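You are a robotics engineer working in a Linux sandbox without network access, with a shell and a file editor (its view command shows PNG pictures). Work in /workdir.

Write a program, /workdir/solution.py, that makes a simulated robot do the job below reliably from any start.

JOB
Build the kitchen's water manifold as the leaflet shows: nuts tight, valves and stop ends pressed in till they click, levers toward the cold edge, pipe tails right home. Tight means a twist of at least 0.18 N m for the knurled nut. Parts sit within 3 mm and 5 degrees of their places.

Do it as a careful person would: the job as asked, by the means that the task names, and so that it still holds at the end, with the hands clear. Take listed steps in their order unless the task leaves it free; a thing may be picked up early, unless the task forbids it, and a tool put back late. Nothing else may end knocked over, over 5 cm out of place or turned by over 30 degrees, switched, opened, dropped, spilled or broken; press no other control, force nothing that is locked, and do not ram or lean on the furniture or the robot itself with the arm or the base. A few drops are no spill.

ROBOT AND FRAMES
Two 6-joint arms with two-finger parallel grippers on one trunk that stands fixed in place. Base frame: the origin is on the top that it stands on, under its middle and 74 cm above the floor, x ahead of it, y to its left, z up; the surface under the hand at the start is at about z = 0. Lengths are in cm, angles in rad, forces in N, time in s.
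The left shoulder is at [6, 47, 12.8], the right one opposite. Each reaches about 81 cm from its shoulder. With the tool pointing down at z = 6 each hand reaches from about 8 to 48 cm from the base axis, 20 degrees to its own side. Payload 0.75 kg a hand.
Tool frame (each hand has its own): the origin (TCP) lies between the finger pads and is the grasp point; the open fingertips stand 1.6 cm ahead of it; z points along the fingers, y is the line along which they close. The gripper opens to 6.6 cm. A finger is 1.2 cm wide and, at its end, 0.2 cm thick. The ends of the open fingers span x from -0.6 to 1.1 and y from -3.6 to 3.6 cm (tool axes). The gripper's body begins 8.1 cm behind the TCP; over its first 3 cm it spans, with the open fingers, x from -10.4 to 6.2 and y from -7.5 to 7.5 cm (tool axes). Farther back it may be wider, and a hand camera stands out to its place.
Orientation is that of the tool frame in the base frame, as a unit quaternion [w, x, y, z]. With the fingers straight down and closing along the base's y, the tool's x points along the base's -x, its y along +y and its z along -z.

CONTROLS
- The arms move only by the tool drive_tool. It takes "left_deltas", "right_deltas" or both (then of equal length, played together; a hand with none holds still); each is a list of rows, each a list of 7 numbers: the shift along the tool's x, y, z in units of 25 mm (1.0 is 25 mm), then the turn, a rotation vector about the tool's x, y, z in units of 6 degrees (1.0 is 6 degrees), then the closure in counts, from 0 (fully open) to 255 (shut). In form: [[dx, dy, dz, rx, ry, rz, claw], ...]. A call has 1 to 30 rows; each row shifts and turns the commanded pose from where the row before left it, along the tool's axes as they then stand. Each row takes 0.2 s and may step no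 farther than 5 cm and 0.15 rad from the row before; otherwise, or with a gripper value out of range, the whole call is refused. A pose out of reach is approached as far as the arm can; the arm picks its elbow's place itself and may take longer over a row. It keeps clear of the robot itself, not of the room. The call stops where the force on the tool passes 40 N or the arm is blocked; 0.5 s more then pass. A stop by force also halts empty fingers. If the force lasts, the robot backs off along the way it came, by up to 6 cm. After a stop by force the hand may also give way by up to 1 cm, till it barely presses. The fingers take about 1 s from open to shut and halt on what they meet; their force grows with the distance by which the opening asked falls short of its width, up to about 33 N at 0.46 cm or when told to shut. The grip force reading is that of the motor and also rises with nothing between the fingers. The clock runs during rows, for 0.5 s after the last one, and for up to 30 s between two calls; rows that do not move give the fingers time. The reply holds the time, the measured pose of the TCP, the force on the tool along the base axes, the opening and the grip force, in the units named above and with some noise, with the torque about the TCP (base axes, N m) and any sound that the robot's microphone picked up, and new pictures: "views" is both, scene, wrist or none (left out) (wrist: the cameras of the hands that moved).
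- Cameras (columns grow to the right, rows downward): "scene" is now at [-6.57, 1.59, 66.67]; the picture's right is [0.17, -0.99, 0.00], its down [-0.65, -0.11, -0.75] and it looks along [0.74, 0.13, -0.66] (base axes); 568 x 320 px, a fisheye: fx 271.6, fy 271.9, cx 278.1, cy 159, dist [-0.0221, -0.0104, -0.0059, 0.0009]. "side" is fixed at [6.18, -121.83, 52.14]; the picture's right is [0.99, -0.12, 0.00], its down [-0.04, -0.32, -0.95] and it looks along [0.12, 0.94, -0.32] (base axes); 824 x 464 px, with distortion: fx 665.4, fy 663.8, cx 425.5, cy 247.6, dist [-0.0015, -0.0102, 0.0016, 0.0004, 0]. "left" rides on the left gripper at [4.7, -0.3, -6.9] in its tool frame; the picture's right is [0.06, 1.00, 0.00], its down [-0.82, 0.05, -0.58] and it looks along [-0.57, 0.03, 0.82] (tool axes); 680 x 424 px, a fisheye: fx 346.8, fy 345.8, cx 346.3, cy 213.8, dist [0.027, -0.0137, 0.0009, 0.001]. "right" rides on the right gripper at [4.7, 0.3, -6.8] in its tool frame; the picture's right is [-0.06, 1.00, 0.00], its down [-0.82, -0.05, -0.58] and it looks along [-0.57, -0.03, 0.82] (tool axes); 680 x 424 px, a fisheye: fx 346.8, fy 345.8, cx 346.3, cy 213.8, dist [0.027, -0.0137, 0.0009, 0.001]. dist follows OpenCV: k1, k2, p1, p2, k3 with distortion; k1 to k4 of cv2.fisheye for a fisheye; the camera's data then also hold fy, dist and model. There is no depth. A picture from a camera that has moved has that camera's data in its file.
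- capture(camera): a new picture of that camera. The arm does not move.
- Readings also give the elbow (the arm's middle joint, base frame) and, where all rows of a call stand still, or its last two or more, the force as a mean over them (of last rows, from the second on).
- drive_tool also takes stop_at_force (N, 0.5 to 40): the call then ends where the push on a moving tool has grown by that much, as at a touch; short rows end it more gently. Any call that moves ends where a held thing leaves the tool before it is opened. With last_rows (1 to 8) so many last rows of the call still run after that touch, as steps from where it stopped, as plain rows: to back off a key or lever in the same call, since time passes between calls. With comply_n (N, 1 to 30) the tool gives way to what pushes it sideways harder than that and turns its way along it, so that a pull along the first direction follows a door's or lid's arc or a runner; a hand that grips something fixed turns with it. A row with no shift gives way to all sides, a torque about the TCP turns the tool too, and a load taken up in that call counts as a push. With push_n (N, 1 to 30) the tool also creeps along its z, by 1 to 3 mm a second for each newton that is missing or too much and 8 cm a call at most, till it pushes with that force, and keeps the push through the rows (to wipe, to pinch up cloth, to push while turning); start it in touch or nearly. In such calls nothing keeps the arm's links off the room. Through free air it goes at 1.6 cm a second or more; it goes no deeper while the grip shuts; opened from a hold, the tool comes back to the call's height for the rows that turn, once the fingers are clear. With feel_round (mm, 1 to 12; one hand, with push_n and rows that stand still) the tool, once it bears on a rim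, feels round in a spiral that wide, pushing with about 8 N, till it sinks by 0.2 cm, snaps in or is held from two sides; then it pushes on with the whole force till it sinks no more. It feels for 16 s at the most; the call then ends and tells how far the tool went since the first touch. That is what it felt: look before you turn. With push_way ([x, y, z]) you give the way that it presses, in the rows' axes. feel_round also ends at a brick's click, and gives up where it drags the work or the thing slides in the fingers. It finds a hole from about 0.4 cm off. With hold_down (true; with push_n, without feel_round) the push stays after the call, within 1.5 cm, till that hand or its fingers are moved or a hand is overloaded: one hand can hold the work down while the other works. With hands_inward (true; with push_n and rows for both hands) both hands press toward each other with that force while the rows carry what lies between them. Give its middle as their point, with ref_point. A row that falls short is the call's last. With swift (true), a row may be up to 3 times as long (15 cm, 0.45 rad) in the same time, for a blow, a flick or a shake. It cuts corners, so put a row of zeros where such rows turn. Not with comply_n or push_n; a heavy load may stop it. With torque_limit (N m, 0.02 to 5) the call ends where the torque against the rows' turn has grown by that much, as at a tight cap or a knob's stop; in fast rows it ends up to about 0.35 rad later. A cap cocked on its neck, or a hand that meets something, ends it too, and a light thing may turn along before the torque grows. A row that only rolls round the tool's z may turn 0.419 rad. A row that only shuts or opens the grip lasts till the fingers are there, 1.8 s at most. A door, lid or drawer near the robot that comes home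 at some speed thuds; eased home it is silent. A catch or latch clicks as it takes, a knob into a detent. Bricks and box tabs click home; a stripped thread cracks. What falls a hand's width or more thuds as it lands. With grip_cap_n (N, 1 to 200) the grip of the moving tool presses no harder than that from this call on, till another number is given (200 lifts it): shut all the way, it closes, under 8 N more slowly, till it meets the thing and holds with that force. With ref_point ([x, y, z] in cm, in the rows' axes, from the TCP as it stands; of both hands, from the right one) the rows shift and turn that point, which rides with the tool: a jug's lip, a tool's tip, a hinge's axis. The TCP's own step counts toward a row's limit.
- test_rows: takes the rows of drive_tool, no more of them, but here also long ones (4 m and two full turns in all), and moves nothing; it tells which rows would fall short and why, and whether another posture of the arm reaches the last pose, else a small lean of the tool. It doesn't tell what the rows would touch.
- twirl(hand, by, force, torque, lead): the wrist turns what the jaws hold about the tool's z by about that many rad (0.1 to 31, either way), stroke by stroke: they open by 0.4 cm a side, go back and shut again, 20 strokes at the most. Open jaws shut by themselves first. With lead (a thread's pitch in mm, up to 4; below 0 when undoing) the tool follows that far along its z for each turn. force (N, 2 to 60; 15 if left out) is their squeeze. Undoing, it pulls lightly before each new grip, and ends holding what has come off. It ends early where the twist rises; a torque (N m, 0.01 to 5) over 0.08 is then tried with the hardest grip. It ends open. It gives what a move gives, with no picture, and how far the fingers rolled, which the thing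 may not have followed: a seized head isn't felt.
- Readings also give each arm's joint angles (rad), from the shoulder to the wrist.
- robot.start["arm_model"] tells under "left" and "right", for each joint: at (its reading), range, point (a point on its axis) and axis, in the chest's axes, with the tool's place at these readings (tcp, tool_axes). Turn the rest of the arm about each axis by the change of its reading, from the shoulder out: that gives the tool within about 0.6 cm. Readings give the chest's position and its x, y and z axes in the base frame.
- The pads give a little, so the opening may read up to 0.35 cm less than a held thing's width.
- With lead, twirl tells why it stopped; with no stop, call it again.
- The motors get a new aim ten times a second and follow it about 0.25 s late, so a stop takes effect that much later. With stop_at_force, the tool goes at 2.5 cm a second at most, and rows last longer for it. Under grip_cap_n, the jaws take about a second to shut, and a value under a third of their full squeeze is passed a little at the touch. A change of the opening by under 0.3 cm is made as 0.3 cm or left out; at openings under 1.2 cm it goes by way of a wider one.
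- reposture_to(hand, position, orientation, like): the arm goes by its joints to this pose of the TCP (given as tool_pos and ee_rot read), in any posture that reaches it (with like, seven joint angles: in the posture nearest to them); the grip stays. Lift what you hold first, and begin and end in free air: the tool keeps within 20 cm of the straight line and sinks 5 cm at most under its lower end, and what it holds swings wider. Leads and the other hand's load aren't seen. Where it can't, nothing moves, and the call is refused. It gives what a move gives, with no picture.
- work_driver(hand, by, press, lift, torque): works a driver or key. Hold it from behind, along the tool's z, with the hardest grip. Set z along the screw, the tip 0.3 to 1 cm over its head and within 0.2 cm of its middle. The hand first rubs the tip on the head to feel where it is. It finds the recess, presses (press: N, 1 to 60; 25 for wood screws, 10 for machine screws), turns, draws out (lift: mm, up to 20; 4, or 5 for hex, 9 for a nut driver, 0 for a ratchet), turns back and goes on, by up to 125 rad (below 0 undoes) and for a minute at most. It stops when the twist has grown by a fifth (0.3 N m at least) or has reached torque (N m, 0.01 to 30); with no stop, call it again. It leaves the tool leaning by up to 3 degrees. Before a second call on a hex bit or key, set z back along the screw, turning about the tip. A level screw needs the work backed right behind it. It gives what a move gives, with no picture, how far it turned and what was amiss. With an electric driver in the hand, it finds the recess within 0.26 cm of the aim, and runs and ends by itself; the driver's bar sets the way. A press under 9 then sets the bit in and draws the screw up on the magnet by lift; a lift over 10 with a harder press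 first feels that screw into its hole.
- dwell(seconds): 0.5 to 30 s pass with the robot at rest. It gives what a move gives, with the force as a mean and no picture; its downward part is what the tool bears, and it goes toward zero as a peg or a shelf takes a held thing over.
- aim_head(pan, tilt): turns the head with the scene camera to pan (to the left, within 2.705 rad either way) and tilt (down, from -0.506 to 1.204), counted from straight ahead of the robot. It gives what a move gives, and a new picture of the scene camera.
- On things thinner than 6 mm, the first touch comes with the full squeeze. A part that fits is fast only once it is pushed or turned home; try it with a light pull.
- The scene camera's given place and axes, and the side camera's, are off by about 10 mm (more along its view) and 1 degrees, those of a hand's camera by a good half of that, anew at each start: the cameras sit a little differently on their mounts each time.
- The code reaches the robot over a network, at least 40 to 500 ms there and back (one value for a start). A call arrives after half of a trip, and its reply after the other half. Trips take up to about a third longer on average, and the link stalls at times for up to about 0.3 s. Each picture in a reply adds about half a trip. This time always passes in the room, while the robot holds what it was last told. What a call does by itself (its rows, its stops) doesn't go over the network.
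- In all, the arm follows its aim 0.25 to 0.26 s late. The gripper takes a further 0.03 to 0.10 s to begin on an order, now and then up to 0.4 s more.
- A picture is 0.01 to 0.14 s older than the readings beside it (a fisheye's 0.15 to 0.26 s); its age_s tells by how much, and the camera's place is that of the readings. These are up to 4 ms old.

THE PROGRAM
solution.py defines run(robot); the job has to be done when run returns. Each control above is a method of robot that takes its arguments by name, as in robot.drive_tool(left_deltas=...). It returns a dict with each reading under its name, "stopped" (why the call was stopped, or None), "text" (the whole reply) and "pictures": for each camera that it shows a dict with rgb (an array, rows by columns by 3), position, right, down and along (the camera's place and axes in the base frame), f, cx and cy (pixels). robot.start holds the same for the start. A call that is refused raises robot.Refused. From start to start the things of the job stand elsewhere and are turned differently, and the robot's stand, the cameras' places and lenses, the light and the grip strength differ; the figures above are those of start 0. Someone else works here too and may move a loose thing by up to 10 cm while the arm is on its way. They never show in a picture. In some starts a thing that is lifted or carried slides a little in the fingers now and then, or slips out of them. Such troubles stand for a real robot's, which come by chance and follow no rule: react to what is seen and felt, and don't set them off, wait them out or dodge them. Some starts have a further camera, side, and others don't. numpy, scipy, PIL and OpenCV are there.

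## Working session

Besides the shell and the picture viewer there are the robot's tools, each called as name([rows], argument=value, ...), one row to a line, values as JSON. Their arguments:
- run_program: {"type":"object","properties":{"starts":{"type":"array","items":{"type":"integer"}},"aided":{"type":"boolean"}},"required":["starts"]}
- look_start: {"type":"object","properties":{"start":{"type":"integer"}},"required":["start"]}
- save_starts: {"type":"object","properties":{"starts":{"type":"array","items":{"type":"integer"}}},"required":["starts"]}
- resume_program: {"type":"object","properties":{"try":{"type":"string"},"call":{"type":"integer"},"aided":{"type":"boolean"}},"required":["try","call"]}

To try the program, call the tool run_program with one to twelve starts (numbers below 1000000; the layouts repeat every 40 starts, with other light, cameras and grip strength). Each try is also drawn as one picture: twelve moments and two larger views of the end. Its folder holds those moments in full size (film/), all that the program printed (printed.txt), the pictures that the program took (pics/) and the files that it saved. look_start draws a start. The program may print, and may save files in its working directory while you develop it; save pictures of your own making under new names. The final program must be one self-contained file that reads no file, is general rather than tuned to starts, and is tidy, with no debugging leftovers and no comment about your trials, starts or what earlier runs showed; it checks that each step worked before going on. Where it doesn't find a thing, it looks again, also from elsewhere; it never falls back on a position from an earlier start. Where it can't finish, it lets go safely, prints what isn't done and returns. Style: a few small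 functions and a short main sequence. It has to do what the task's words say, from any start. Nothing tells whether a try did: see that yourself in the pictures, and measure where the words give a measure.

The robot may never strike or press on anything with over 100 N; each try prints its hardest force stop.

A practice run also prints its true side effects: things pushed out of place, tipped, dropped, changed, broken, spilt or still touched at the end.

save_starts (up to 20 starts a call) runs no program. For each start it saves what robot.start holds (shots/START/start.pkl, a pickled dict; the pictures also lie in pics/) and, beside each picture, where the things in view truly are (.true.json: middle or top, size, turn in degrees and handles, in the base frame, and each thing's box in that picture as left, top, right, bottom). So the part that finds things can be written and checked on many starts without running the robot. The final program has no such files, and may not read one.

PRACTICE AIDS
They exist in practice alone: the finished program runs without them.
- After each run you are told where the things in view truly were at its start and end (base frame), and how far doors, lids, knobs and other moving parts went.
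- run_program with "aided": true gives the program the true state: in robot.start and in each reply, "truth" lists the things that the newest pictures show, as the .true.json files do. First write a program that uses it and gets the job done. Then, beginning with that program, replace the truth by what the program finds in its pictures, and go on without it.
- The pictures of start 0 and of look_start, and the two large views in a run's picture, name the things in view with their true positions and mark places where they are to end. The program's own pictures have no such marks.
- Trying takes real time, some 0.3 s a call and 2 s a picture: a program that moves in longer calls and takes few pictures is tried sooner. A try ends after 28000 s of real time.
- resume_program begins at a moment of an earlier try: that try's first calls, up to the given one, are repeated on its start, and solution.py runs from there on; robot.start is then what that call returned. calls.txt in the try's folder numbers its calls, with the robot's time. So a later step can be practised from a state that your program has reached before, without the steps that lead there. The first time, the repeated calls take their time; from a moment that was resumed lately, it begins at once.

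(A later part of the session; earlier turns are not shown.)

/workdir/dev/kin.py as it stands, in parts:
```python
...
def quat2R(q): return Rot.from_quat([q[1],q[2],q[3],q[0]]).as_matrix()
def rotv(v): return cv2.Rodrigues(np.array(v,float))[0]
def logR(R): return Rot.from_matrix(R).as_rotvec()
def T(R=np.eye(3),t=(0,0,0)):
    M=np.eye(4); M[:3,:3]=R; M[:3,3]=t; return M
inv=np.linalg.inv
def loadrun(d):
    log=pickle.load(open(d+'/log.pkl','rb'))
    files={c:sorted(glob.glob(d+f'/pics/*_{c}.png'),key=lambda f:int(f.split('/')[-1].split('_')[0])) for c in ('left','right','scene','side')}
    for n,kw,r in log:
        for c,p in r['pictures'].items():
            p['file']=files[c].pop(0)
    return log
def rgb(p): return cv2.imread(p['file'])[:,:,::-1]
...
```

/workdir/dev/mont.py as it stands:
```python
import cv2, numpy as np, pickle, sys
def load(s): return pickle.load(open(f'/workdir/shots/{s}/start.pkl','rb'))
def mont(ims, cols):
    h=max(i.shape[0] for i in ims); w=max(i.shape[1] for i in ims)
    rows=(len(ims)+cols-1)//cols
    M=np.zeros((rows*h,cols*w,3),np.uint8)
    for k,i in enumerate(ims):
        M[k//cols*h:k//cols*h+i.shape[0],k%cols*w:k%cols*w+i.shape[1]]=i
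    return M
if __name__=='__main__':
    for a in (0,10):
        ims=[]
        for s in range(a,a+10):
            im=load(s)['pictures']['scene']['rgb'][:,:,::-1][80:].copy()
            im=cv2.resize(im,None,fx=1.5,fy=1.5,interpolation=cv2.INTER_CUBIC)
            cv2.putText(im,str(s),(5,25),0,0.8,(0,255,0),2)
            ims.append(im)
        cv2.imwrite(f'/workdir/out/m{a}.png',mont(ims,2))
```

```bash
cd /workdir; cat >> dev/kin.py <<'E'
def campose(p):
    R=np.array([p['right'],p['down'],p['along']]).T
    u,_,v=np.linalg.svd(R); return T(u@v,p['position'])
def proj(p,X):
    r=np.hypot(X[...,0],X[...,1])+1e-12; th=np.arctan2(r,X[...,2]); t2=th*th; k=p['dist']
    d=th*(1+t2*(k[0]+t2*(k[1]+t2*(k[2]+t2*k[3]))))/r
    return np.stack([p['f']*d*X[...,0]+p['cx'],p['fy']*d*X[...,1]+p['cy']],-1)
def unproj(p,uv):
    uv=np.array(uv,float); x=(uv[...,0]-p['cx'])/p['f']; y=(uv[...,1]-p['cy'])/p['fy']; d=np.hypot(x,y)+1e-12; th=d.copy(); k=p['dist']
    for _ in range(6):
        t2=th*th; th=d/(1+t2*(k[0]+t2*(k[1]+t2*(k[2]+t2*k[3]))))
    s=np.sin(th)/d
    return np.stack([x*s,y*s,np.cos(th)],-1)
def app(M,X): return X@M[:3,:3].T+M[:3,3]
def ortho(p,im,camT,objT,xr,yr,z,res):
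    xs=np.arange(xr[0],xr[1],res); ys=np.arange(yr[1],yr[0],-res)
    X=np.stack([*np.meshgrid(xs,ys),np.full((len(ys),len(xs)),z)],-1)
    uv=proj(p,app(inv(camT)@objT,X)).astype(np.float32)
    return cv2.remap(np.ascontiguousarray(im),uv[...,0],uv[...,1],cv2.INTER_CUBIC)
def yawT(x,y,z,a): return T(rotv([0,0,np.radians(a)]),[x,y,z])
E
python3 - <<'E'
import sys; sys.path.insert(0,'dev')
from kin import *
from mont import mont
log=loadrun('runs/006_start0')
caps=[(kw['camera'],r['pictures'][kw['camera']]) for n,kw,r in log if n=='capture']
print(len(caps))
PL=yawT(31.2,7.5,0,-86)
ims=[]
for c,p in caps[0:72:6]:
    o=ortho(p,rgb(p),campose(p),PL,(-17,17),(-12,12),0.5,0.08)[:,:,::-1].copy()
    cv2.rectangle(o,(int(3.5/.08),int(3.5/.08)),(int(30.5/.08),int(20.5/.08)),(0,255,0))
    ims.append(o)
cv2.imwrite('out/a.png',mont(ims,4))
E
```

```text
77
```

View /workdir/out/a.png

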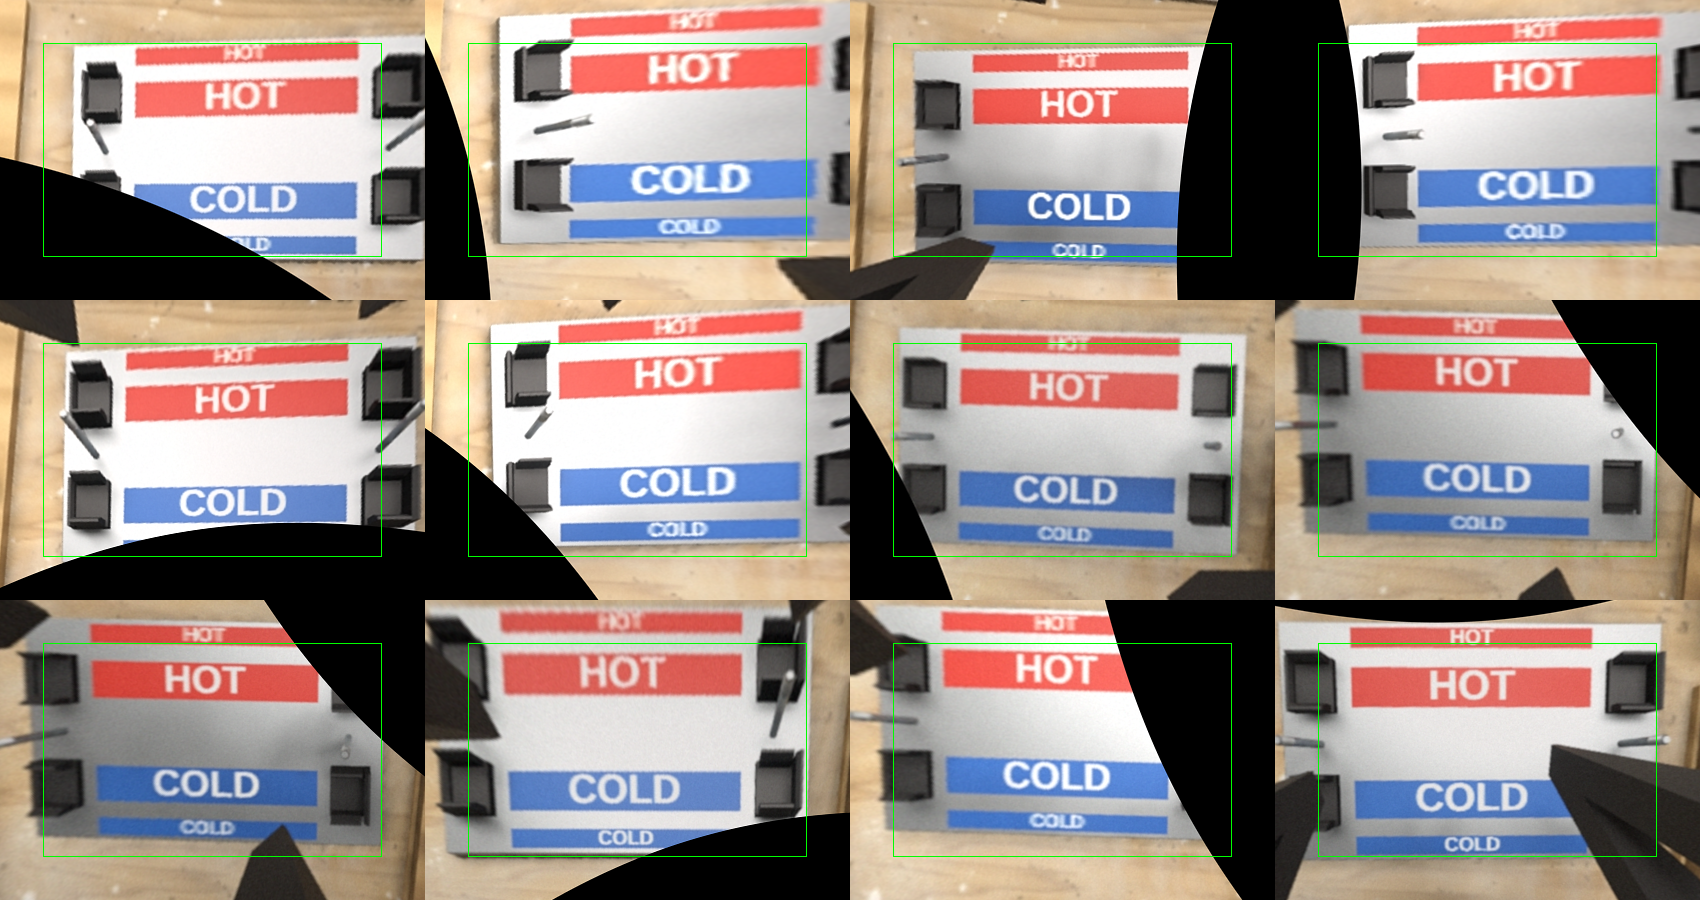

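```bash
cd /workdir; cat > dev/edges.py <<'E'
from kin import *
from scipy.optimize import least_squares
CH={'red':[1,-1.15,0],'blue':[-.9,0,1],'grey':[-.8,0,1],'dark':[-.33,-.33,-.33],'lum':[.33,.33,.33]}
def seg(a,b,ch,step=.4,m=.12):
    a=np.array(a,float);b=np.array(b,float);L=np.linalg.norm(b-a);n=max(2,int(round(L/step)))
    t=np.linspace(m/L,1-m/L,n)[:,None]
    return np.c_[a+t*(b-a),np.tile((b-a)/L,(n,1)),np.tile(CH[ch],(n,1))]
def segn(a,b,ch,n):
    a=np.array(a,float);b=np.array(b,float);L=np.linalg.norm(b-a)
    t=((np.arange(n)+.5)/n)[:,None]
    return np.c_[a+t*(b-a),np.tile((b-a)/L,(n,1)),np.tile(CH[ch],(n,1))]
def rect(x0,x1,y0,y1,z,ch,nx,ny):
    c=[(x0,y0,z),(x1,y0,z),(x1,y1,z),(x0,y1,z)]
    return np.vstack([segn(c[i],c[(i+1)%4],ch,(nx,ny)[i%2]) for i in range(4)])
def circ(c,r,ch,n=24,sign=1):
    a=np.arange(n)*2*np.pi/n; e=np.c_[np.cos(a),np.sin(a),0*a]; t=np.c_[-np.sin(a),np.cos(a),0*a]
    return np.c_[np.array(c)+r*e,sign*t,np.tile(CH[ch],(n,1))]
def measure(p,im,M,E,W,thr=4):
    X=app(M,E[:,:3]); uv=proj(p,X); d=proj(p,X+.01*E[:,3:6]@M[:3,:3].T)-uv; d/=np.linalg.norm(d,axis=1)[:,None]+1e-12
    n=np.c_[d[:,1],-d[:,0]]  # to the inside (left of the tangent seen from the camera)
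    s=np.arange(-W-2,W+2.01,.5)
    prof=0
    for k in (-1,0,1):
        g=(uv[:,None]+s[None,:,None]*n[:,None]+k*d[:,None]).astype(np.float32)
        prof=prof+cv2.remap(im,g[...,0],g[...,1],cv2.INTER_LINEAR,borderMode=cv2.BORDER_REPLICATE)/3
    v=np.einsum('nlc,nc->nl',prof,E[:,6:9])
    g=cv2.GaussianBlur(np.gradient(v,axis=1)*2,(9,1),1.4)[:,3:-3]; s=s[3:-3]
    i=np.argmax(g[:,1:-1],1)+1; r=np.arange(len(i))
    a,b,c=g[r,i-1],g[r,i],g[r,i+1]
    off=s[i]+.5*np.clip(.5*(a-c)/(a-2*b+c-1e-9),-1,1)
    tg=uv+off[:,None]*n
    h,w=im.shape[:2]
    ok=(b>thr)&(b>=a)&(b>=c)&(X[:,2]>0)&(tg[:,0]>3)&(tg[:,0]<w-4)&(tg[:,1]>3)&(tg[:,1]<h-4)
    return tg,n,ok,b
def expT(x): return T(rotv(x[:3]),x[3:6])
def fit(p,im,M,E,Ws=(12,6,3),thr=6):
    for W in Ws:
        tg,n,ok,b=measure(p,im,M,E,W,thr)
        f=lambda x:np.sum((proj(p,app(M@expT(x),E[ok,:3]))-tg[ok])*n[ok],1)
        o=least_squares(f,np.zeros(6),loss='cauchy',f_scale=max(.4,W/6),x_scale=[.05]*3+[1]*3,max_nfev=30)
        M=M@expT(o.x)
    return M,o.fun,ok
def draw(p,im,M,E,col=(0,255,0),k=1):
    for u in proj(p,app(M,E[:,:3])): cv2.circle(im,(int((u[0]+.5)*k),int((u[1]+.5)*k)),1 if k>2 else 0,col,-1)
E
cat > dev/cal1.py <<'E'
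import sys; sys.path.insert(0,'/workdir/dev')
from edges import *
def plate(a):
    x,y0,y1,y2,y3=a
    return np.vstack([rect(-x,x,y0,y1,.5,'red',30,6),rect(-x,x,y2,y3,.5,'red',30,3),rect(-x,x,-y1,-y0,.5,'blue',30,6),rect(-x,x,-y3,-y2,.5,'blue',30,3),rect(-13.5,13.5,-8.5,8.5,.5,'grey',30,20)])
def init(p,im,PL,E):
    res=.2
    o=ortho(p,im,campose(p),PL,(-22,22),(-16,16),0.5,res); s=o.sum(2)+30
    m=np.clip((o[...,0]-1.6*o[...,1])/s*10,0,1)-np.clip((o[...,2]-1.4*o[...,0])/s*10,0,1)
    best=None
    for sc in (.95,1,1.05,1.1,1.15):
      for a in (-6,-3,0,3,6):
        X=np.stack(np.meshgrid(np.arange(-12,12,res),np.arange(11,-11,-res)),-1)@rotv([0,0,np.radians(a)])[:2,:2]/sc
        ay=abs(X[...,1]); t=(abs(X[...,0])<8.5)*(((ay>2.6)&(ay<5.4))|((ay>6.6)&(ay<8)))*np.sign(X[...,1])
        c=cv2.matchTemplate(m.astype(np.float32),t.astype(np.float32),cv2.TM_CCORR)/np.sqrt((t**2).sum())
        _,v,_,l=cv2.minMaxLoc(c)
        if best is None or v>best[0]: best=(v,sc,a,-22+l[0]*res+12,16-l[1]*res-11)
    v,sc,a,x,y=best
    M0=inv(campose(p))@PL
    P=E[:,:3]; Q=app(yawT(x,y,0,a),P*[sc,sc,1]); uv=proj(p,app(M0,Q))
    o=least_squares(lambda x:(proj(p,app(M0@expT(x),P))-uv).ravel(),np.zeros(6))
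    return M0@expT(o.x)
def run(d,PL,a):
    log=loadrun(d); out=[]
    for i,(n,kw,r) in enumerate(log):
        if n!='capture': continue
        p=r['pictures'][kw['camera']]; im=rgb(p).astype(np.float32); E=plate(a)
        M=init(p,im,PL,E); M,f,ok=fit(p,im,M,E,(10,7,4,3,2))
        out.append(dict(i=i,side=kw['camera'],p=p,im=im,M=M,r=r,good=(abs(f)<.7).sum(),rms=np.median(abs(f))))
    return log,out
if __name__=='__main__':
    a=[8.5,2.6,5.4,6.6,8.0]
    log,out=run('/workdir/runs/006_start0',yawT(31.2,7.5,0,-86),a)
    print([(int(o['good']),round(o['rms'],2)) for o in out])
    for it in range(3):
        G=[o for o in out if o['good']>150]
        ms=[measure(o['p'],o['im'],o['M'],plate(a),2.5,6) for o in G]
        def f(x):
            E=plate(x); return np.concatenate([np.sum((proj(o['p'],app(o['M'],E[m[2],:3]))-m[0][m[2]])*m[1][m[2]],1) for o,m in zip(G,ms)])
        a=least_squares(f,a,loss='cauchy',f_scale=.4).x; print(a,np.median(abs(f(a))))
        for o in out:
            o['M'],ff,ok=fit(o['p'],o['im'],o['M'],plate(a),(3,2)); o['good']=(abs(ff)<.7).sum(); o['rms']=np.median(abs(ff))
    print([(int(o['good']),float(round(o['rms'],2))) for o in out])
    for o in out: del o['im']
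    pickle.dump((log,out),open('/workdir/out/cal0.pkl','wb'))
E
time python3 dev/cal1.py
```

```text
[(234, np.float64(0.27)), (190, np.float64(0.44)), (243, np.float64(0.39)), (231, np.float64(0.44)), (200, np.float64(0.46)), (253, np.float64(0.39)), (271, np.float64(0.29)), (186, np.float64(0.32)), (243, np.float64(0.33)), (155, np.float64(0.34)), (192, np.float64(0.4)), (153, np.float64(0.32)), (203, np.float64(0.44)), (300, np.float64(0.31)), (200, np.float64(0.47)), (164, np.float64(0.5)), (288, np.float64(0.3)), (235, np.float64(0.22)), (248, np.float64(0.34)), (170, np.float64(0.33)), (169, np.float64(0.57)), (180, np.float64(0.35)), (172, np.float64(0.33)), (203, np.float64(0.3)), (207, np.float64(0.28)), (111, np.float64(0.62)), (264, np.float64(0.23)), (210, np.float64(0.34)), (229, np.float64(0.36)), (224, np.float64(0.39)), (243, np.float64(0.39)), (144, np.float64(0.4)), (169, np.float64(0.32)), (243, np.float64(0.31)), (201, np.float64(0.46)), (262, np.float64(0.34)), (226, np.float64(0.51)), (199, np.float64(0.42)), (231, np.float64(0.37)), (194, np.float64(0.45)), (250, np.float64(0.36)), (215, np.float64(0.4)), (210, np.float64(0.4)), (273, np.float64(0.32)), (241, np.float64(0.38)), (196, np.float64(0.45)), (181, np.float64(0.46)), (214, np.float64(0.39)), (184, np.float64(0.49)), (244, np.float64(0.34)), (266, np.float64(0.36)), (167, np.float64(0.38)), (271, np.float64(0.34)), (157, np.float64(0.42)), (238, np.float64(0.33)), (182, np.float64(0.4)), (242, np.float64(0.34)), (168, np.float64(0.47)), (167, np.float64(0.38)), (164, np.float64(0.31)), (196, np.float64(0.45)), (279, np.float64(0.36)), (225, np.float64(0.31)), (246, np.float64(0.39)), (185, np.float64(0.46)), (238, np.float64(0.35)), (164, np.float64(0.49)), (249, np.float64(0.37)), (225,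 np.float64(0.31)), (167, np.float64(0.29)), (189, np.float64(0.41)), (230, np.float64(0.39)), (228, np.float64(0.37)), (223, np.float64(0.33)), (225, np.float64(0.35)), (216, np.float64(0.35)), (199, np.float64(0.38))]
[8.502 2.605 5.361 6.678 8.041] 0.2710707612563936
[8.498 2.608 5.365 6.692 8.058] 0.20640140461512924
[8.495 2.611 5.373 6.702 8.07 ] 0.19169119079425578
[(280, 0.17), (271, 0.25), (296, 0.13), (320, 0.22), (296, 0.25), (300, 0.18), (312, 0.16), (240, 0.21), (315, 0.13), (187, 0.17), (263, 0.15), (203, 0.16), (271, 0.18), (310, 0.15), (284, 0.17), (223, 0.21), (314, 0.13), (249, 0.14), (292, 0.14), (217, 0.18), (260, 0.18), (244, 0.17), (224, 0.21), (275, 0.17), (233, 0.2), (189, 0.17), (297, 0.17), (273, 0.25), (325, 0.2), (284, 0.15), (310, 0.11), (200, 0.17), (187, 0.21), (295, 0.19), (285, 0.19), (292, 0.15), (318, 0.2), (291, 0.19), (307, 0.19), (267, 0.16), (291, 0.17), (291, 0.26), (292, 0.15), (335, 0.24), (301, 0.23), (281, 0.15), (262, 0.16), (297, 0.2), (270, 0.15), (322, 0.23), (317, 0.22), (188, 0.14), (334, 0.23), (203, 0.13), (305, 0.23), (261, 0.17), (307, 0.21), (220, 0.16), (222, 0.22), (180, 0.16), (255, 0.14), (335, 0.24), (283, 0.25), (335, 0.28), (260, 0.19), (304, 0.26), (255, 0.21), (312, 0.24), (260, 0.15), (230, 0.14), (252, 0.16), (295, 0.22), (299, 0.21), (297, 0.21), (292, 0.2), (281, 0.23), (245, 0.2)]
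real	0m10.752s
user	0m10.956s
sys	0m0.494s
```

```bash
cd /workdir; cat >> dev/kin.py <<'E'
def chain(side):
    sy=1 if side=='left' else -1
    P=np.array([[6,47*sy,12.8],[6,47*sy,12.8],[11.95,47*sy,42.8],[11.95,47*sy,62.8],[11.95,47*sy,72.8],[11.95,47*sy,83.27]])
    A=np.array([[0,0,-sy],[0,1,0],[0,1,0],[0,0,-sy],[0,1,0],[0,0,-sy]],float)
    return P,A,T(np.eye(3),[11.95,47*sy,92.775])
def fk(side,q,full=False):
    P,A,M0=chain(side); M=np.eye(4); Ps=[];As=[];Ms=[]
    for p,a,x in zip(P,A,q):
        Ps.append(M[:3,:3]@p+M[:3,3]); As.append(M[:3,:3]@a)
        R=rotv(a*x); M=M@T(R,p-R@p); Ms.append(M)
    return (M@M0,np.array(Ps),np.array(As),Ms) if full else M@M0
def ik(side,G,q):
    q=np.array(q,float)
    for _ in range(30):
        M,P,A,_m=fk(side,q,True); e=np.r_[G[:3,3]-M[:3,3],20*logR(G[:3,:3]@M[:3,:3].T)]
        if np.linalg.norm(e)<1e-6: break
        Jm=np.r_[np.cross(A,M[:3,3]-P).T,20*A.T]
        q+=np.linalg.solve(Jm.T@Jm+1e-3*np.eye(6),Jm.T@e)
    return q
def readT(r,side): return T(quat2R(r[side+'_ee_rot']),r[side+'_tool_pos'])
def readq(r,side): return np.array(r[side+'_joint angles'])[J]
def grav(side,q):
    M,P,A,Ms=fk(side,q,True); P0=chain(side)[0]
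    com=[P0[0],P0[1]+[2,0,20],P0[2]+[0,0,10],P0[3]+[0,0,5],P0[4]+[0,0,5],P0[5]+[0,0,0]]; m=[.8,.8,.32,.41,.12,.8]
    C=np.array([app(Mi,np.array(c)) for Mi,c in zip(Ms,com)]); tau=np.zeros(6)
    for j in range(6):
        for k in range(j,6): tau[j]+=A[j]@np.cross((C[k]-P[j])/100,[0,0,-9.81*m[k]])
    return tau
E
cat > dev/cal2.py <<'E'
import sys; sys.path.insert(0,'/workdir/dev')
from edges import *
log,out=pickle.load(open('/workdir/out/cal0.pkl','rb'))
for side in ('left','right'):
    O=[o for o in out if o['side']==side][:36]
    Q=np.array([readq(o['r'],side) for o in O])
    Cn=[inv(fk(side,q))@campose(o['p']) for q,o in zip(Q,O)]
    C0=T(Rot.from_matrix([c[:3,:3] for c in Cn]).mean().as_matrix(),np.mean([c[:3,3] for c in Cn],0))
    print(side,'mount',C0[:3],'std',np.std([c[:3,3] for c in Cn],0), 'fk-read',np.std([fk(side,q)[:3,3]-readT(o['r'],side)[:3,3] for q,o in zip(Q,O)],0))
    Q=np.array([ik(side,campose(o['p'])@inv(C0),q) for q,o in zip(Q,O)])
    G=np.array([grav(side,q) for q in Q])
    prev=np.array([readq(log[o['i']-3][2],side) for o in O]); S=np.sign(Q-prev)
    def res(x,mode):
        PL=yawT(31.2,7.5,0,-86)@expT(x[:6]*[mode[3],mode[3],1,1,1,mode[3]]); C=C0@expT(x[6:12]); R=[]
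        for k,o in enumerate(O):
            dq=x[12:18]+mode[0]*x[18:24]*G[k]+mode[1]*x[24:30]*np.tanh(G[k]/.03)+mode[2]*x[30:36]*S[k]
            Mp=inv(fk(side,Q[k]+dq)@C)@PL; D=inv(o['M'])@Mp
            R.append(np.r_[np.degrees(logR(D[:3,:3]))/3,D[:3,3]])
        return np.array(R)
    sig=np.r_[[.002]*2,.005,[.03]*3,[.01]*3,[.4]*3,[.05]*6,[.03]*6,[.03]*6,[.02]*6]
    for mode in ((0,0,0,0),(1,0,0,0),(1,1,0,0),(1,0,1,0),(1,1,1,0)):
        o=least_squares(lambda x:np.r_[res(x,mode).ravel()/.05,x/sig],np.zeros(36))
        R=res(o.x,mode); print(mode,'rms deg/cm',R.std(0)*[3,3,3,1,1,1])
        x=o.x; print('  pl',x[:6],'cam',np.degrees(x[6:9]),x[9:12]); print('  off',np.degrees(x[12:18]),'comp',np.degrees(x[18:24])); print('  bl',np.degrees(x[24:30]),'dir',np.degrees(x[30:36]))
E
time python3 dev/cal2.py
```

```text
Traceback (most recent call last):
  File "/workdir/dev/cal2.py", line 6, in <module>
    Q=np.array([readq(o['r'],side) for o in O])
                ~~~~~^^^^^^^^^^^^^
  File "/workdir/dev/kin.py", line 66, in readq
    def readq(r,side): return np.array(r[side+'_joint angles'])[J]
                                       ~^^^^^^^^^^^^^^^^^^^^^^
KeyError: 'left_joint angles'

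real	0m0.455s
user	0m0.597s
sys	0m0.052s
```

```bash
cd /workdir; python3 - <<'E'
import pickle
log=pickle.load(open('runs/006_start0/log.pkl','rb'))
for l in log[5:9]: print(l[0],list(l[2].keys()) , l[2]['text'][:150].replace('\n','|'))
E
sed -i "s/O=\[o for o in out if o\['side'\]==side\]\[:36\]/O=[dict(o,r=log[o['i']-1][2]) for o in out if o['side']==side][:36]/; s/log\[o\['i'\]-3\]\[2\]/[l[2] for l in log[:o['i']-2] if side+'_joint angles' in l[2]][-1]/" dev/cal2.py; time python3 dev/cal2.py
```

```text
drive_tool ['stopped', 'text', 'time', 'left_tool_pos', 'left_ee_rot', 'left_force', 'left_wrist_torque', 'left_opening', 'left_grasp_force', 'left_joint angles', 'left_elbow', 'right_tool_pos', 'right_ee_rot', 'right_force', 'right_wrist_torque', 'right_opening', 'right_grasp_force', 'right_joint angles', 'right_elbow', "left joints allow a turn about the tool's z of", 'chest position', 'chest axes', 'head pan, tilt', 'truth', 'pictures'] time: 2.3|left_tool_pos: [24.64, 8.24, 24.03]|left_ee_rot: [0.11, 0.216, 0.97, -0.027]|left_force: [4.8, -11.6, 4.2]|left_wrist_torque: [0.18, 0.17, 0
dwell ['stopped', 'text', 'time', 'left_tool_pos', 'left_ee_rot', 'left_force', 'left_mean force', 'left_wrist_torque', 'left_opening', 'left_grasp_force', 'left_joint angles', 'left_elbow', 'right_tool_pos', 'right_ee_rot', 'right_force', 'right_mean force', 'right_wrist_torque', 'right_opening', 'right_grasp_force', 'right_joint angles', 'right_elbow', 'chest position', 'chest axes', 'head pan, tilt', 'truth', 'pictures'] time: 3.4|left_tool_pos: [24.65, 8.24, 24.02]|left_ee_rot: [0.111, 0.216, 0.97, -0.028]|left_force: [4.9, -10.4, 4.2]|left_mean force: [5.07, -11.44, 
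capture ['stopped', 'text', 'taken', 'truth', 'pictures'] taken
drive_tool ['stopped', 'text', 'time', 'left_tool_pos', 'left_ee_rot', 'left_force', 'left_wrist_torque', 'left_opening', 'left_grasp_force', 'left_joint angles', 'left_elbow', 'right_tool_pos', 'right_ee_rot', 'right_force', 'right_wrist_torque', 'right_opening', 'right_grasp_force', 'right_joint angles', 'right_elbow', "left joints allow a turn about the tool's z of", 'chest position', 'chest axes', 'head pan, tilt', 'truth', 'pictures'] time: 6.2|left_tool_pos: [28.66, 8.51, 16.09]|left_ee_rot: [0.077, 0.701, 0.701, 0.107]|left_force: [-0.9, -1.7, 4.0]|left_wrist_torque: [0.16, 0.14, 
left mount [[ 0.06  -0.816 -0.575  4.697]
 [ 0.998  0.049  0.034 -0.307]
 [ 0.    -0.576  0.818 -6.729]] std [0.046 0.036 0.033] fk-read [0.027 0.023 0.036]
(0, 0, 0, 0) rms deg/cm [0.205 0.185 0.07  0.353 0.059 0.088]
  pl [ 0.     0.     0.015 -0.224 -0.135  0.   ] cam [0.055 0.133 0.166] [-0.436 -0.801  0.204]
  off [-0.651  0.389 -0.404 -1.204  3.193  0.343] comp [0. 0. 0. 0. 0. 0.]
  bl [0. 0. 0. 0. 0. 0.] dir [0. 0. 0. 0. 0. 0.]
(1, 0, 0, 0) rms deg/cm [0.204 0.209 0.079 0.354 0.052 0.07 ]
  pl [ 0.     0.     0.014 -0.134 -0.085 -0.   ] cam [0.018 0.144 0.175] [-0.438 -0.828  0.234]
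  off [-0.647  0.87  -2.112 -1.198  3.378  0.314] comp [ 0.    -0.039  0.322  0.071 -0.19   0.   ]
  bl [0. 0. 0. 0. 0. 0.] dir [0. 0. 0. 0. 0. 0.]
(1, 1, 0, 0) rms deg/cm [0.212 0.194 0.075 0.347 0.065 0.067]
  pl [ 0.     0.     0.014 -0.153 -0.096  0.   ] cam [0.027 0.126 0.163] [-0.441 -0.819  0.222]
  off [-0.639  0.554 -1.398 -1.217  3.327  0.326] comp [-0.    -0.029  0.296 -0.048  0.726 -0.   ]
  bl [-0.     0.2   -0.503  0.026 -0.185  0.   ] dir [0. 0. 0. 0. 0. 0.]
(1, 0, 1, 0) rms deg/cm [0.195 0.215 0.077 0.349 0.066 0.069]
  pl [ 0.     0.     0.014 -0.135 -0.085 -0.   ] cam [0.026 0.153 0.183] [-0.437 -0.821  0.243]
  off [-0.64   0.853 -1.759 -1.208  3.353  0.298] comp [ 0.    -0.04   0.243 -0.171 -0.061  0.   ]
  bl [ 0.  0.  0.  0.  0. -0.] dir [ 0.019 -0.021 -0.01  -0.059  0.023  0.004]
(1, 1, 1, 0) rms deg/cm [0.207 0.199 0.075 0.341 0.077 0.065]
  pl [ 0.     0.     0.014 -0.155 -0.096  0.   ] cam [0.026 0.134 0.17 ] [-0.44  -0.81   0.228]
  off [-0.632  0.548 -1.079 -1.224  3.298  0.305] comp [-0.    -0.031  0.198 -0.162  0.91   0.   ]
  bl [-0.     0.197 -0.389 -0.003 -0.19  -0.   ] dir [ 0.018 -0.026 -0.016 -0.059  0.027  0.009]
right mount [[-0.061 -0.816 -0.575  4.7  ]
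 [ 0.998 -0.05  -0.035  0.298]
 [ 0.    -0.576  0.817 -6.814]] std [0.029 0.033 0.036] fk-read [0.031 0.023 0.04 ]
(0, 0, 0, 0) rms deg/cm [0.287 0.249 0.219 0.577 0.064 0.073]
  pl [ 0.     0.    -0.023 -0.131  0.056  0.   ] cam [0.288 0.63  0.358] [ 0.095 -0.329  1.582]
  off [-1.757 -0.541  0.625  3.685  0.98  -1.35 ] comp [0. 0. 0. 0. 0. 0.]
  bl [0. 0. 0. 0. 0. 0.] dir [0. 0. 0. 0. 0. 0.]
(1, 0, 0, 0) rms deg/cm [0.238 0.296 0.105 0.564 0.084 0.074]
  pl [ 0.     0.    -0.023 -0.066  0.021 -0.   ] cam [0.343 0.638 0.364] [ 0.092 -0.643  2.061]
  off [-1.799 -1.834  0.08   3.671  1.226 -1.357] comp [0.    0.098 0.068 1.308 2.255 0.   ]
  bl [0. 0. 0. 0. 0. 0.] dir [0. 0. 0. 0. 0. 0.]
(1, 1, 0, 0) rms deg/cm [0.238 0.298 0.104 0.561 0.091 0.073]
  pl [ 0.     0.    -0.023 -0.064  0.02   0.   ] cam [0.34  0.638 0.364] [ 0.089 -0.645  2.069]
  off [-1.796 -1.364  0.08   3.656  1.775 -1.361] comp [0.    0.099 0.061 0.841 2.353 0.   ]
  bl [-0.    -0.491  0.029  0.109 -0.558  0.   ] dir [0. 0. 0. 0. 0. 0.]
(1, 0, 1, 0) rms deg/cm [0.265 0.338 0.133 0.535 0.113 0.075]
  pl [ 0.     0.    -0.023 -0.045  0.008 -0.   ] cam [0.347 0.612 0.347] [ 0.091 -0.608  2.007]
  off [-1.802 -2.06  -2.583  3.707  0.928 -1.331] comp [-0.     0.121  0.755  1.106  2.892  0.   ]
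  bl [ 0. -0. -0.  0. -0. -0.] dir [-0.017 -0.058 -0.1   -0.039  0.159  0.003]
(1, 1, 1, 0) rms deg/cm [0.263 0.341 0.131 0.533 0.114 0.076]
  pl [ 0.     0.    -0.023 -0.044  0.008  0.   ] cam [0.345 0.611 0.346] [ 0.089 -0.611  2.016]
  off [-1.8   -1.538 -1.896  3.691  1.711 -1.334] comp [-0.     0.124  0.753  0.736  3.023 -0.   ]
  bl [-0.    -0.554 -0.682  0.101 -0.798  0.   ] dir [-0.017 -0.059 -0.099 -0.023  0.16  -0.006]
real	0m11.626s
user	0m11.774s
sys	0m0.040s
```

```bash
cd /workdir; sed -i "s/o=least_squares(lambda x:np.r_\[res(x,mode).ravel()\/.05,x\/sig\],np.zeros(36))/o=least_squares(lambda x:np.r_[res(x,mode).ravel()\/.05,x\/sig],np.zeros(36),loss='cauchy',f_scale=3)/; s/R.std(0)/1.48*np.median(abs(R),0)/; s/C0=T(/C0=T(/" dev/cal2.py; sed -i "s/for mode in (.*):/for mode in ((0,0,0,0),(1,0,0,0),(1,1,1,0)):/" dev/cal2.py;  echo "    print(R[:,3].round(2))" >> dev/cal2.py; time python3 dev/cal2.py
```

```text
left mount [[ 0.06  -0.816 -0.575  4.697]
 [ 0.998  0.049  0.034 -0.307]
 [ 0.    -0.576  0.818 -6.729]] std [0.046 0.036 0.033] fk-read [0.027 0.023 0.036]
(0, 0, 0, 0) rms deg/cm [0.134 0.217 0.096 0.029 0.028 0.086]
  pl [ 0.     0.     0.019 -0.57  -0.015 -0.   ] cam [0.054 0.147 0.163] [-0.394 -0.683  0.12 ]
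  off [-0.923  0.125  0.178 -1.183  2.94   0.316] comp [0. 0. 0. 0. 0. 0.]
  bl [0. 0. 0. 0. 0. 0.] dir [0. 0. 0. 0. 0. 0.]
(1, 0, 0, 0) rms deg/cm [0.16  0.2   0.078 0.022 0.025 0.071]
  pl [ 0.     0.     0.021 -0.617 -0.014  0.   ] cam [0.017 0.152 0.165] [-0.397 -0.762  0.209]
  off [-0.972 -0.031 -0.071 -1.154  3.126  0.37 ] comp [0.    0.011 0.033 0.496 0.3   0.   ]
  bl [0. 0. 0. 0. 0. 0.] dir [0. 0. 0. 0. 0. 0.]
(1, 1, 1, 0) rms deg/cm [0.174 0.191 0.082 0.016 0.027 0.069]
  pl [ 0.     0.     0.021 -0.623 -0.014  0.   ] cam [0.023 0.153 0.166] [-0.397 -0.76   0.21 ]
  off [-0.974 -0.058  0.024 -1.157  3.112  0.362] comp [ 0.     0.015  0.014  0.371  0.399 -0.   ]
  bl [ 0.    -0.021  0.009  0.019 -0.011  0.   ] dir [ 0.006 -0.016 -0.003 -0.007  0.009  0.   ]
[-0.   -0.04 -0.   -0.03 -0.01  0.    0.05  0.01  0.01 -0.    0.    0.03 -0.01  0.01 -0.01 -0.03  0.07 -0.02  0.05  0.02 -0.02 -0.01  0.01 -0.    0.01 -2.2  -0.01  0.01 -0.02 -0.03  0.01  0.03 -0.
  0.04 -0.02 -0.01]
right mount [[-0.061 -0.816 -0.575  4.7  ]
 [ 0.998 -0.05  -0.035  0.298]
 [ 0.    -0.576  0.817 -6.814]] std [0.029 0.033 0.036] fk-read [0.031 0.023 0.04 ]
(0, 0, 0, 0) rms deg/cm [0.245 0.29  0.129 0.045 0.028 0.098]
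  pl [ 0.     0.    -0.021 -0.306  0.008  0.   ] cam [0.235 0.585 0.306] [ 0.07  -0.445  1.829]
  off [-1.622 -0.326 -0.142  3.769  1.479 -1.259] comp [0. 0. 0. 0. 0. 0.]
  bl [0. 0. 0. 0. 0. 0.] dir [0. 0. 0. 0. 0. 0.]
(1, 0, 0, 0) rms deg/cm [0.198 0.299 0.074 0.053 0.032 0.079]
  pl [ 0.     0.    -0.025 -0.043  0.015  0.   ] cam [0.292 0.591 0.313] [ 0.075 -0.642  2.151]
  off [-1.775 -1.491 -0.583  3.751  1.649 -1.19 ] comp [0.    0.055 0.212 1.055 0.388 0.   ]
  bl [0. 0. 0. 0. 0. 0.] dir [0. 0. 0. 0. 0. 0.]
(1, 1, 1, 0) rms deg/cm [0.17  0.314 0.076 0.056 0.029 0.075]
  pl [ 0.     0.    -0.025 -0.05   0.017 -0.   ] cam [0.297 0.588 0.31 ] [ 0.076 -0.624  2.119]
  off [-1.779 -1.061 -0.417  3.767  0.879 -1.204] comp [-0.     0.053  0.211  1.038  0.221  0.   ]
  bl [-0.    -0.378 -0.15  -0.014  0.758 -0.   ] dir [-0.022 -0.014 -0.02  -0.026 -0.015 -0.003]
[ 0.07 -0.01 -0.06  0.02  0.04 -0.03  0.05  0.   -0.05  0.06  0.07 -0.01  0.08 -0.04 -0.02  0.06 -0.04  3.57 -0.08  0.03 -0.01 -0.07  0.03  0.04 -0.03 -0.04  0.03 -0.04 -0.02  0.   -0.02  0.02  0.05
 -0.11  0.01  0.07]
real	0m25.099s
user	0m25.209s
sys	0m0.059s
```

```bash
cd /workdir; cat > dev/fr.py <<'E'
import sys; sys.path.insert(0,'/workdir/dev')
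from kin import *
log=pickle.load(open(sys.argv[1]+'/log.pkl','rb'))
side=sys.argv[2]
r0=log[0][2]; C=readT(r0,side); qp=readq(r0,side); k=0
for n,kw,r in log[1:]:
    if n=='drive_tool' and side+'_deltas' in kw:
        for row in kw[side+'_deltas']:
            C=C@T(rotv(np.radians(6)*np.array(row[3:6])),2.5*np.array(row[:3]))
        q=readq(r,side); qc=ik(side,C,q)
        k+=1
        if k<int(sys.argv[3]): print('move',np.degrees(q-qp).round(0),'cmd-q',np.degrees(qc-q).round(2),'pos',(C[:3,3]-readT(r,side)[:3,3]).round(2),r[side+'_force'],r['stopped'])
        qp=q
E
python3 dev/fr.py runs/006_start0 left 30
```

```text
move [ 15. -19.  23.  -9. -15. -10.] cmd-q [-0.08 -1.33  0.49  0.24 -0.51 -0.13] pos [-0.1   0.24  0.67] [4.8, -11.6, 4.2] None
move [ -2.   8.   5.  -6.  -6. -64.] cmd-q [-0.4   1.12  0.38  0.07 -0.48 -0.28] pos [ 0.25  0.09 -1.08] [-0.9, -1.7, 4.0] None
move [-28. -22.  26.  38. -14. -12.] cmd-q [-0.1  -0.62 -0.17  0.02  0.1   0.47] pos [0.   0.06 0.49] [7.6, -6.4, 1.3] None
move [ 21.  35. -62. -21.  48.  64.] cmd-q [ 0.04  1.61 -1.53  0.28  0.65  0.2 ] pos [ 0.09 -0.44 -0.56] [-7.7, 12.5, -6.6] None
move [ 11.  12.  -9. -17.   5. -40.] cmd-q [-0.06  1.21 -0.48  0.27 -0.21 -0.4 ] pos [ 0.08 -0.27 -0.76] [-1.8, 5.5, 1.0] None
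move [-41. -41.  69.  42. -51. -76.] cmd-q [-0.33 -0.7   0.08  0.33  0.18 -0.04] pos [-0.04  0.11  0.39] [9.0, -5.6, -0.2] None
move [  1. -21.  12.  -5.  -2.  33.] cmd-q [ 0.69 -0.85 -0.01 -0.71  0.31  1.22] pos [-0.36  0.01  0.33] [7.4, -3.5, 3.1] None
move [ 25.  29. -32. -18.  14. 121.] cmd-q [-0.14  1.24 -0.83  0.57  0.38  0.09] pos [ 0.1  -0.31 -0.46] [-5.2, 7.4, -3.7] None
move [-10. -15.   9.   8.   4. -97.] cmd-q [-0.01 -0.53  0.02  0.13  0.25  0.14] pos [-0.14  0.1   0.27] [7.5, -8.2, 1.5] None
move [ 13.  23. -11. -10. -16. 105.] cmd-q [ 0.03  1.2  -0.78  0.35 -0.06  0.22] pos [ 0.16 -0.38 -0.57] [-5.3, 9.1, -2.4] None
move [  -6.   23.  -44.    9.   45. -104.] cmd-q [ 0.28  1.27 -1.25 -0.05  0.61 -0.12] pos [-0.03 -0.28 -0.53] [-10.2, 13.8, -6.2] None
move [ 11. -11.  22. -18. -17.  81.] cmd-q [ 0.05 -1.09 -0.14  0.03  0.3   0.28] pos [-0.15  0.08  0.97] [7.7, -12.3, 2.9] None
move [-6. -2. -2. 11. -7. 84.] cmd-q [-0.27 -1.44  0.31  0.26 -0.41  0.1 ] pos [0.06 0.19 1.16] [7.6, -12.5, 3.3] None
move [  -1.  -12.   19.   -3.  -16. -140.] cmd-q [-0.3  -1.18  0.23  0.34 -0.2  -0.34] pos [0.01 0.2  0.87] [6.7, -10.5, 2.3] None
move [ 17. -50.  41. -16.  -1.   7.] cmd-q [-0.51  0.17 -0.11  0.47  0.23 -0.4 ] pos [ 0.06  0.1  -0.07] [4.2, -6.4, 3.7] None
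move [ -7.  38. -27.   3.   5. -73.] cmd-q [ 0.12  1.34 -0.92  0.25  0.2  -0.48] pos [ 0.1  -0.47 -0.4 ] [-3.2, 8.2, -3.7] None
move [-8. -6.  8. 12. -6. 67.] cmd-q [-0.15 -0.69  0.18  0.35 -0.53  0.52] pos [-0.01 -0.03  0.4 ] [4.7, -10.2, 1.9] None
move [ -5.   4.   9.  14. -24. 125.] cmd-q [ 0.11  1.26 -0.03  0.01 -0.11  0.59] pos [-0.05 -0.09 -0.89] [0.5, 0.4, 4.4] None
move [   2.    2.   -4.  -13.   13. -127.] cmd-q [ 0.12 -0.09  0.02  0.15 -0.37 -0.18] pos [-0.05 -0.1   0.01] [5.9, -5.9, 0.9] None
move [-17. -30.  20.  21.   1. -30.] cmd-q [-0.29 -0.15 -0.09 -0.03  0.29  0.11] pos [0.04 0.18 0.12] [4.9, -6.0, 1.1] None
move [ 39.  26. -39. -40.  26. 112.] cmd-q [-0.19  1.66 -1.47  0.33  0.36 -0.1 ] pos [ 0.17 -0.62 -0.35] [-1.0, 7.7, -4.8] None
move [ -42.  -10.   19.   40.  -12. -139.] cmd-q [ 0.23  1.15 -0.6  -0.07  0.11  0.07] pos [ 0.22 -0.26 -0.39] [-6.6, 2.8, -4.4] None
move [ 29.  48. -57. -28.  26. 141.] cmd-q [ 0.08  1.59 -1.66  0.56  0.61  0.24] pos [-0.03 -0.47 -0.62] [-6.4, 14.6, -3.7] None
move [-18. -24.  44.  21. -28. -86.] cmd-q [-0.02 -0.67 -0.21  0.34  0.04 -0.35] pos [ 0.01 -0.08  0.64] [7.9, -8.3, 0.1] None
move [ 17.  -9.  -2. -21.   3. -87.] cmd-q [ 0.18 -0.74  0.17 -0.04 -0.36 -0.25] pos [-0.15 -0.05  0.5 ] [5.5, -9.9, 2.5] None
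move [-5. -6.  7.  6. -3. 92.] cmd-q [-0.14 -0.56  0.17  0.24 -0.3   0.33] pos [0.01 0.08 0.31] [5.2, -8.4, 2.8] None
move [ -7.  16. -23.   9.  12.  53.] cmd-q [-0.17  1.38 -0.88  0.22  0.2   0.57] pos [ 0.37 -0.3  -0.51] [-6.4, 7.7, -5.1] None
move [ -3.  14. -12.   1.  16. -33.] cmd-q [ 0.02  1.11 -0.85 -0.14  0.44  0.15] pos [ 0.15 -0.12 -0.5 ] [-9.5, 8.9, -4.3] None
move [ 22. -17.  27. -26. -28.  59.] cmd-q [-0.01 -0.57 -0.22  0.22 -0.13  0.03] pos [-0.04 -0.1   0.58] [4.6, -12.6, 2.4] None
```

```bash
cd /workdir; python3 - <<'E'
import sys; sys.path.insert(0,'dev')
from kin import *
from mont import mont
log=loadrun('runs/006_start0')
ims=[]
for i,(n,kw,r) in enumerate(log):
    if n=='capture' and i>len(log)-16:
        print(log[i-1][2]['right_opening'],log[i-1][2]['right_grasp_force'])
        im=rgb(r['pictures']['right'])[:,:,::-1]
        ims.append((255*(im/255.)**.55).astype(np.uint8))
cv2.imwrite('out/a.png',mont([ims[0],ims[1],ims[2],ims[4]],2))
E
```

```text
6.61 0.0
5.02 0.2
3.5 0.0
1.9 0.1
0.0 25.8
```

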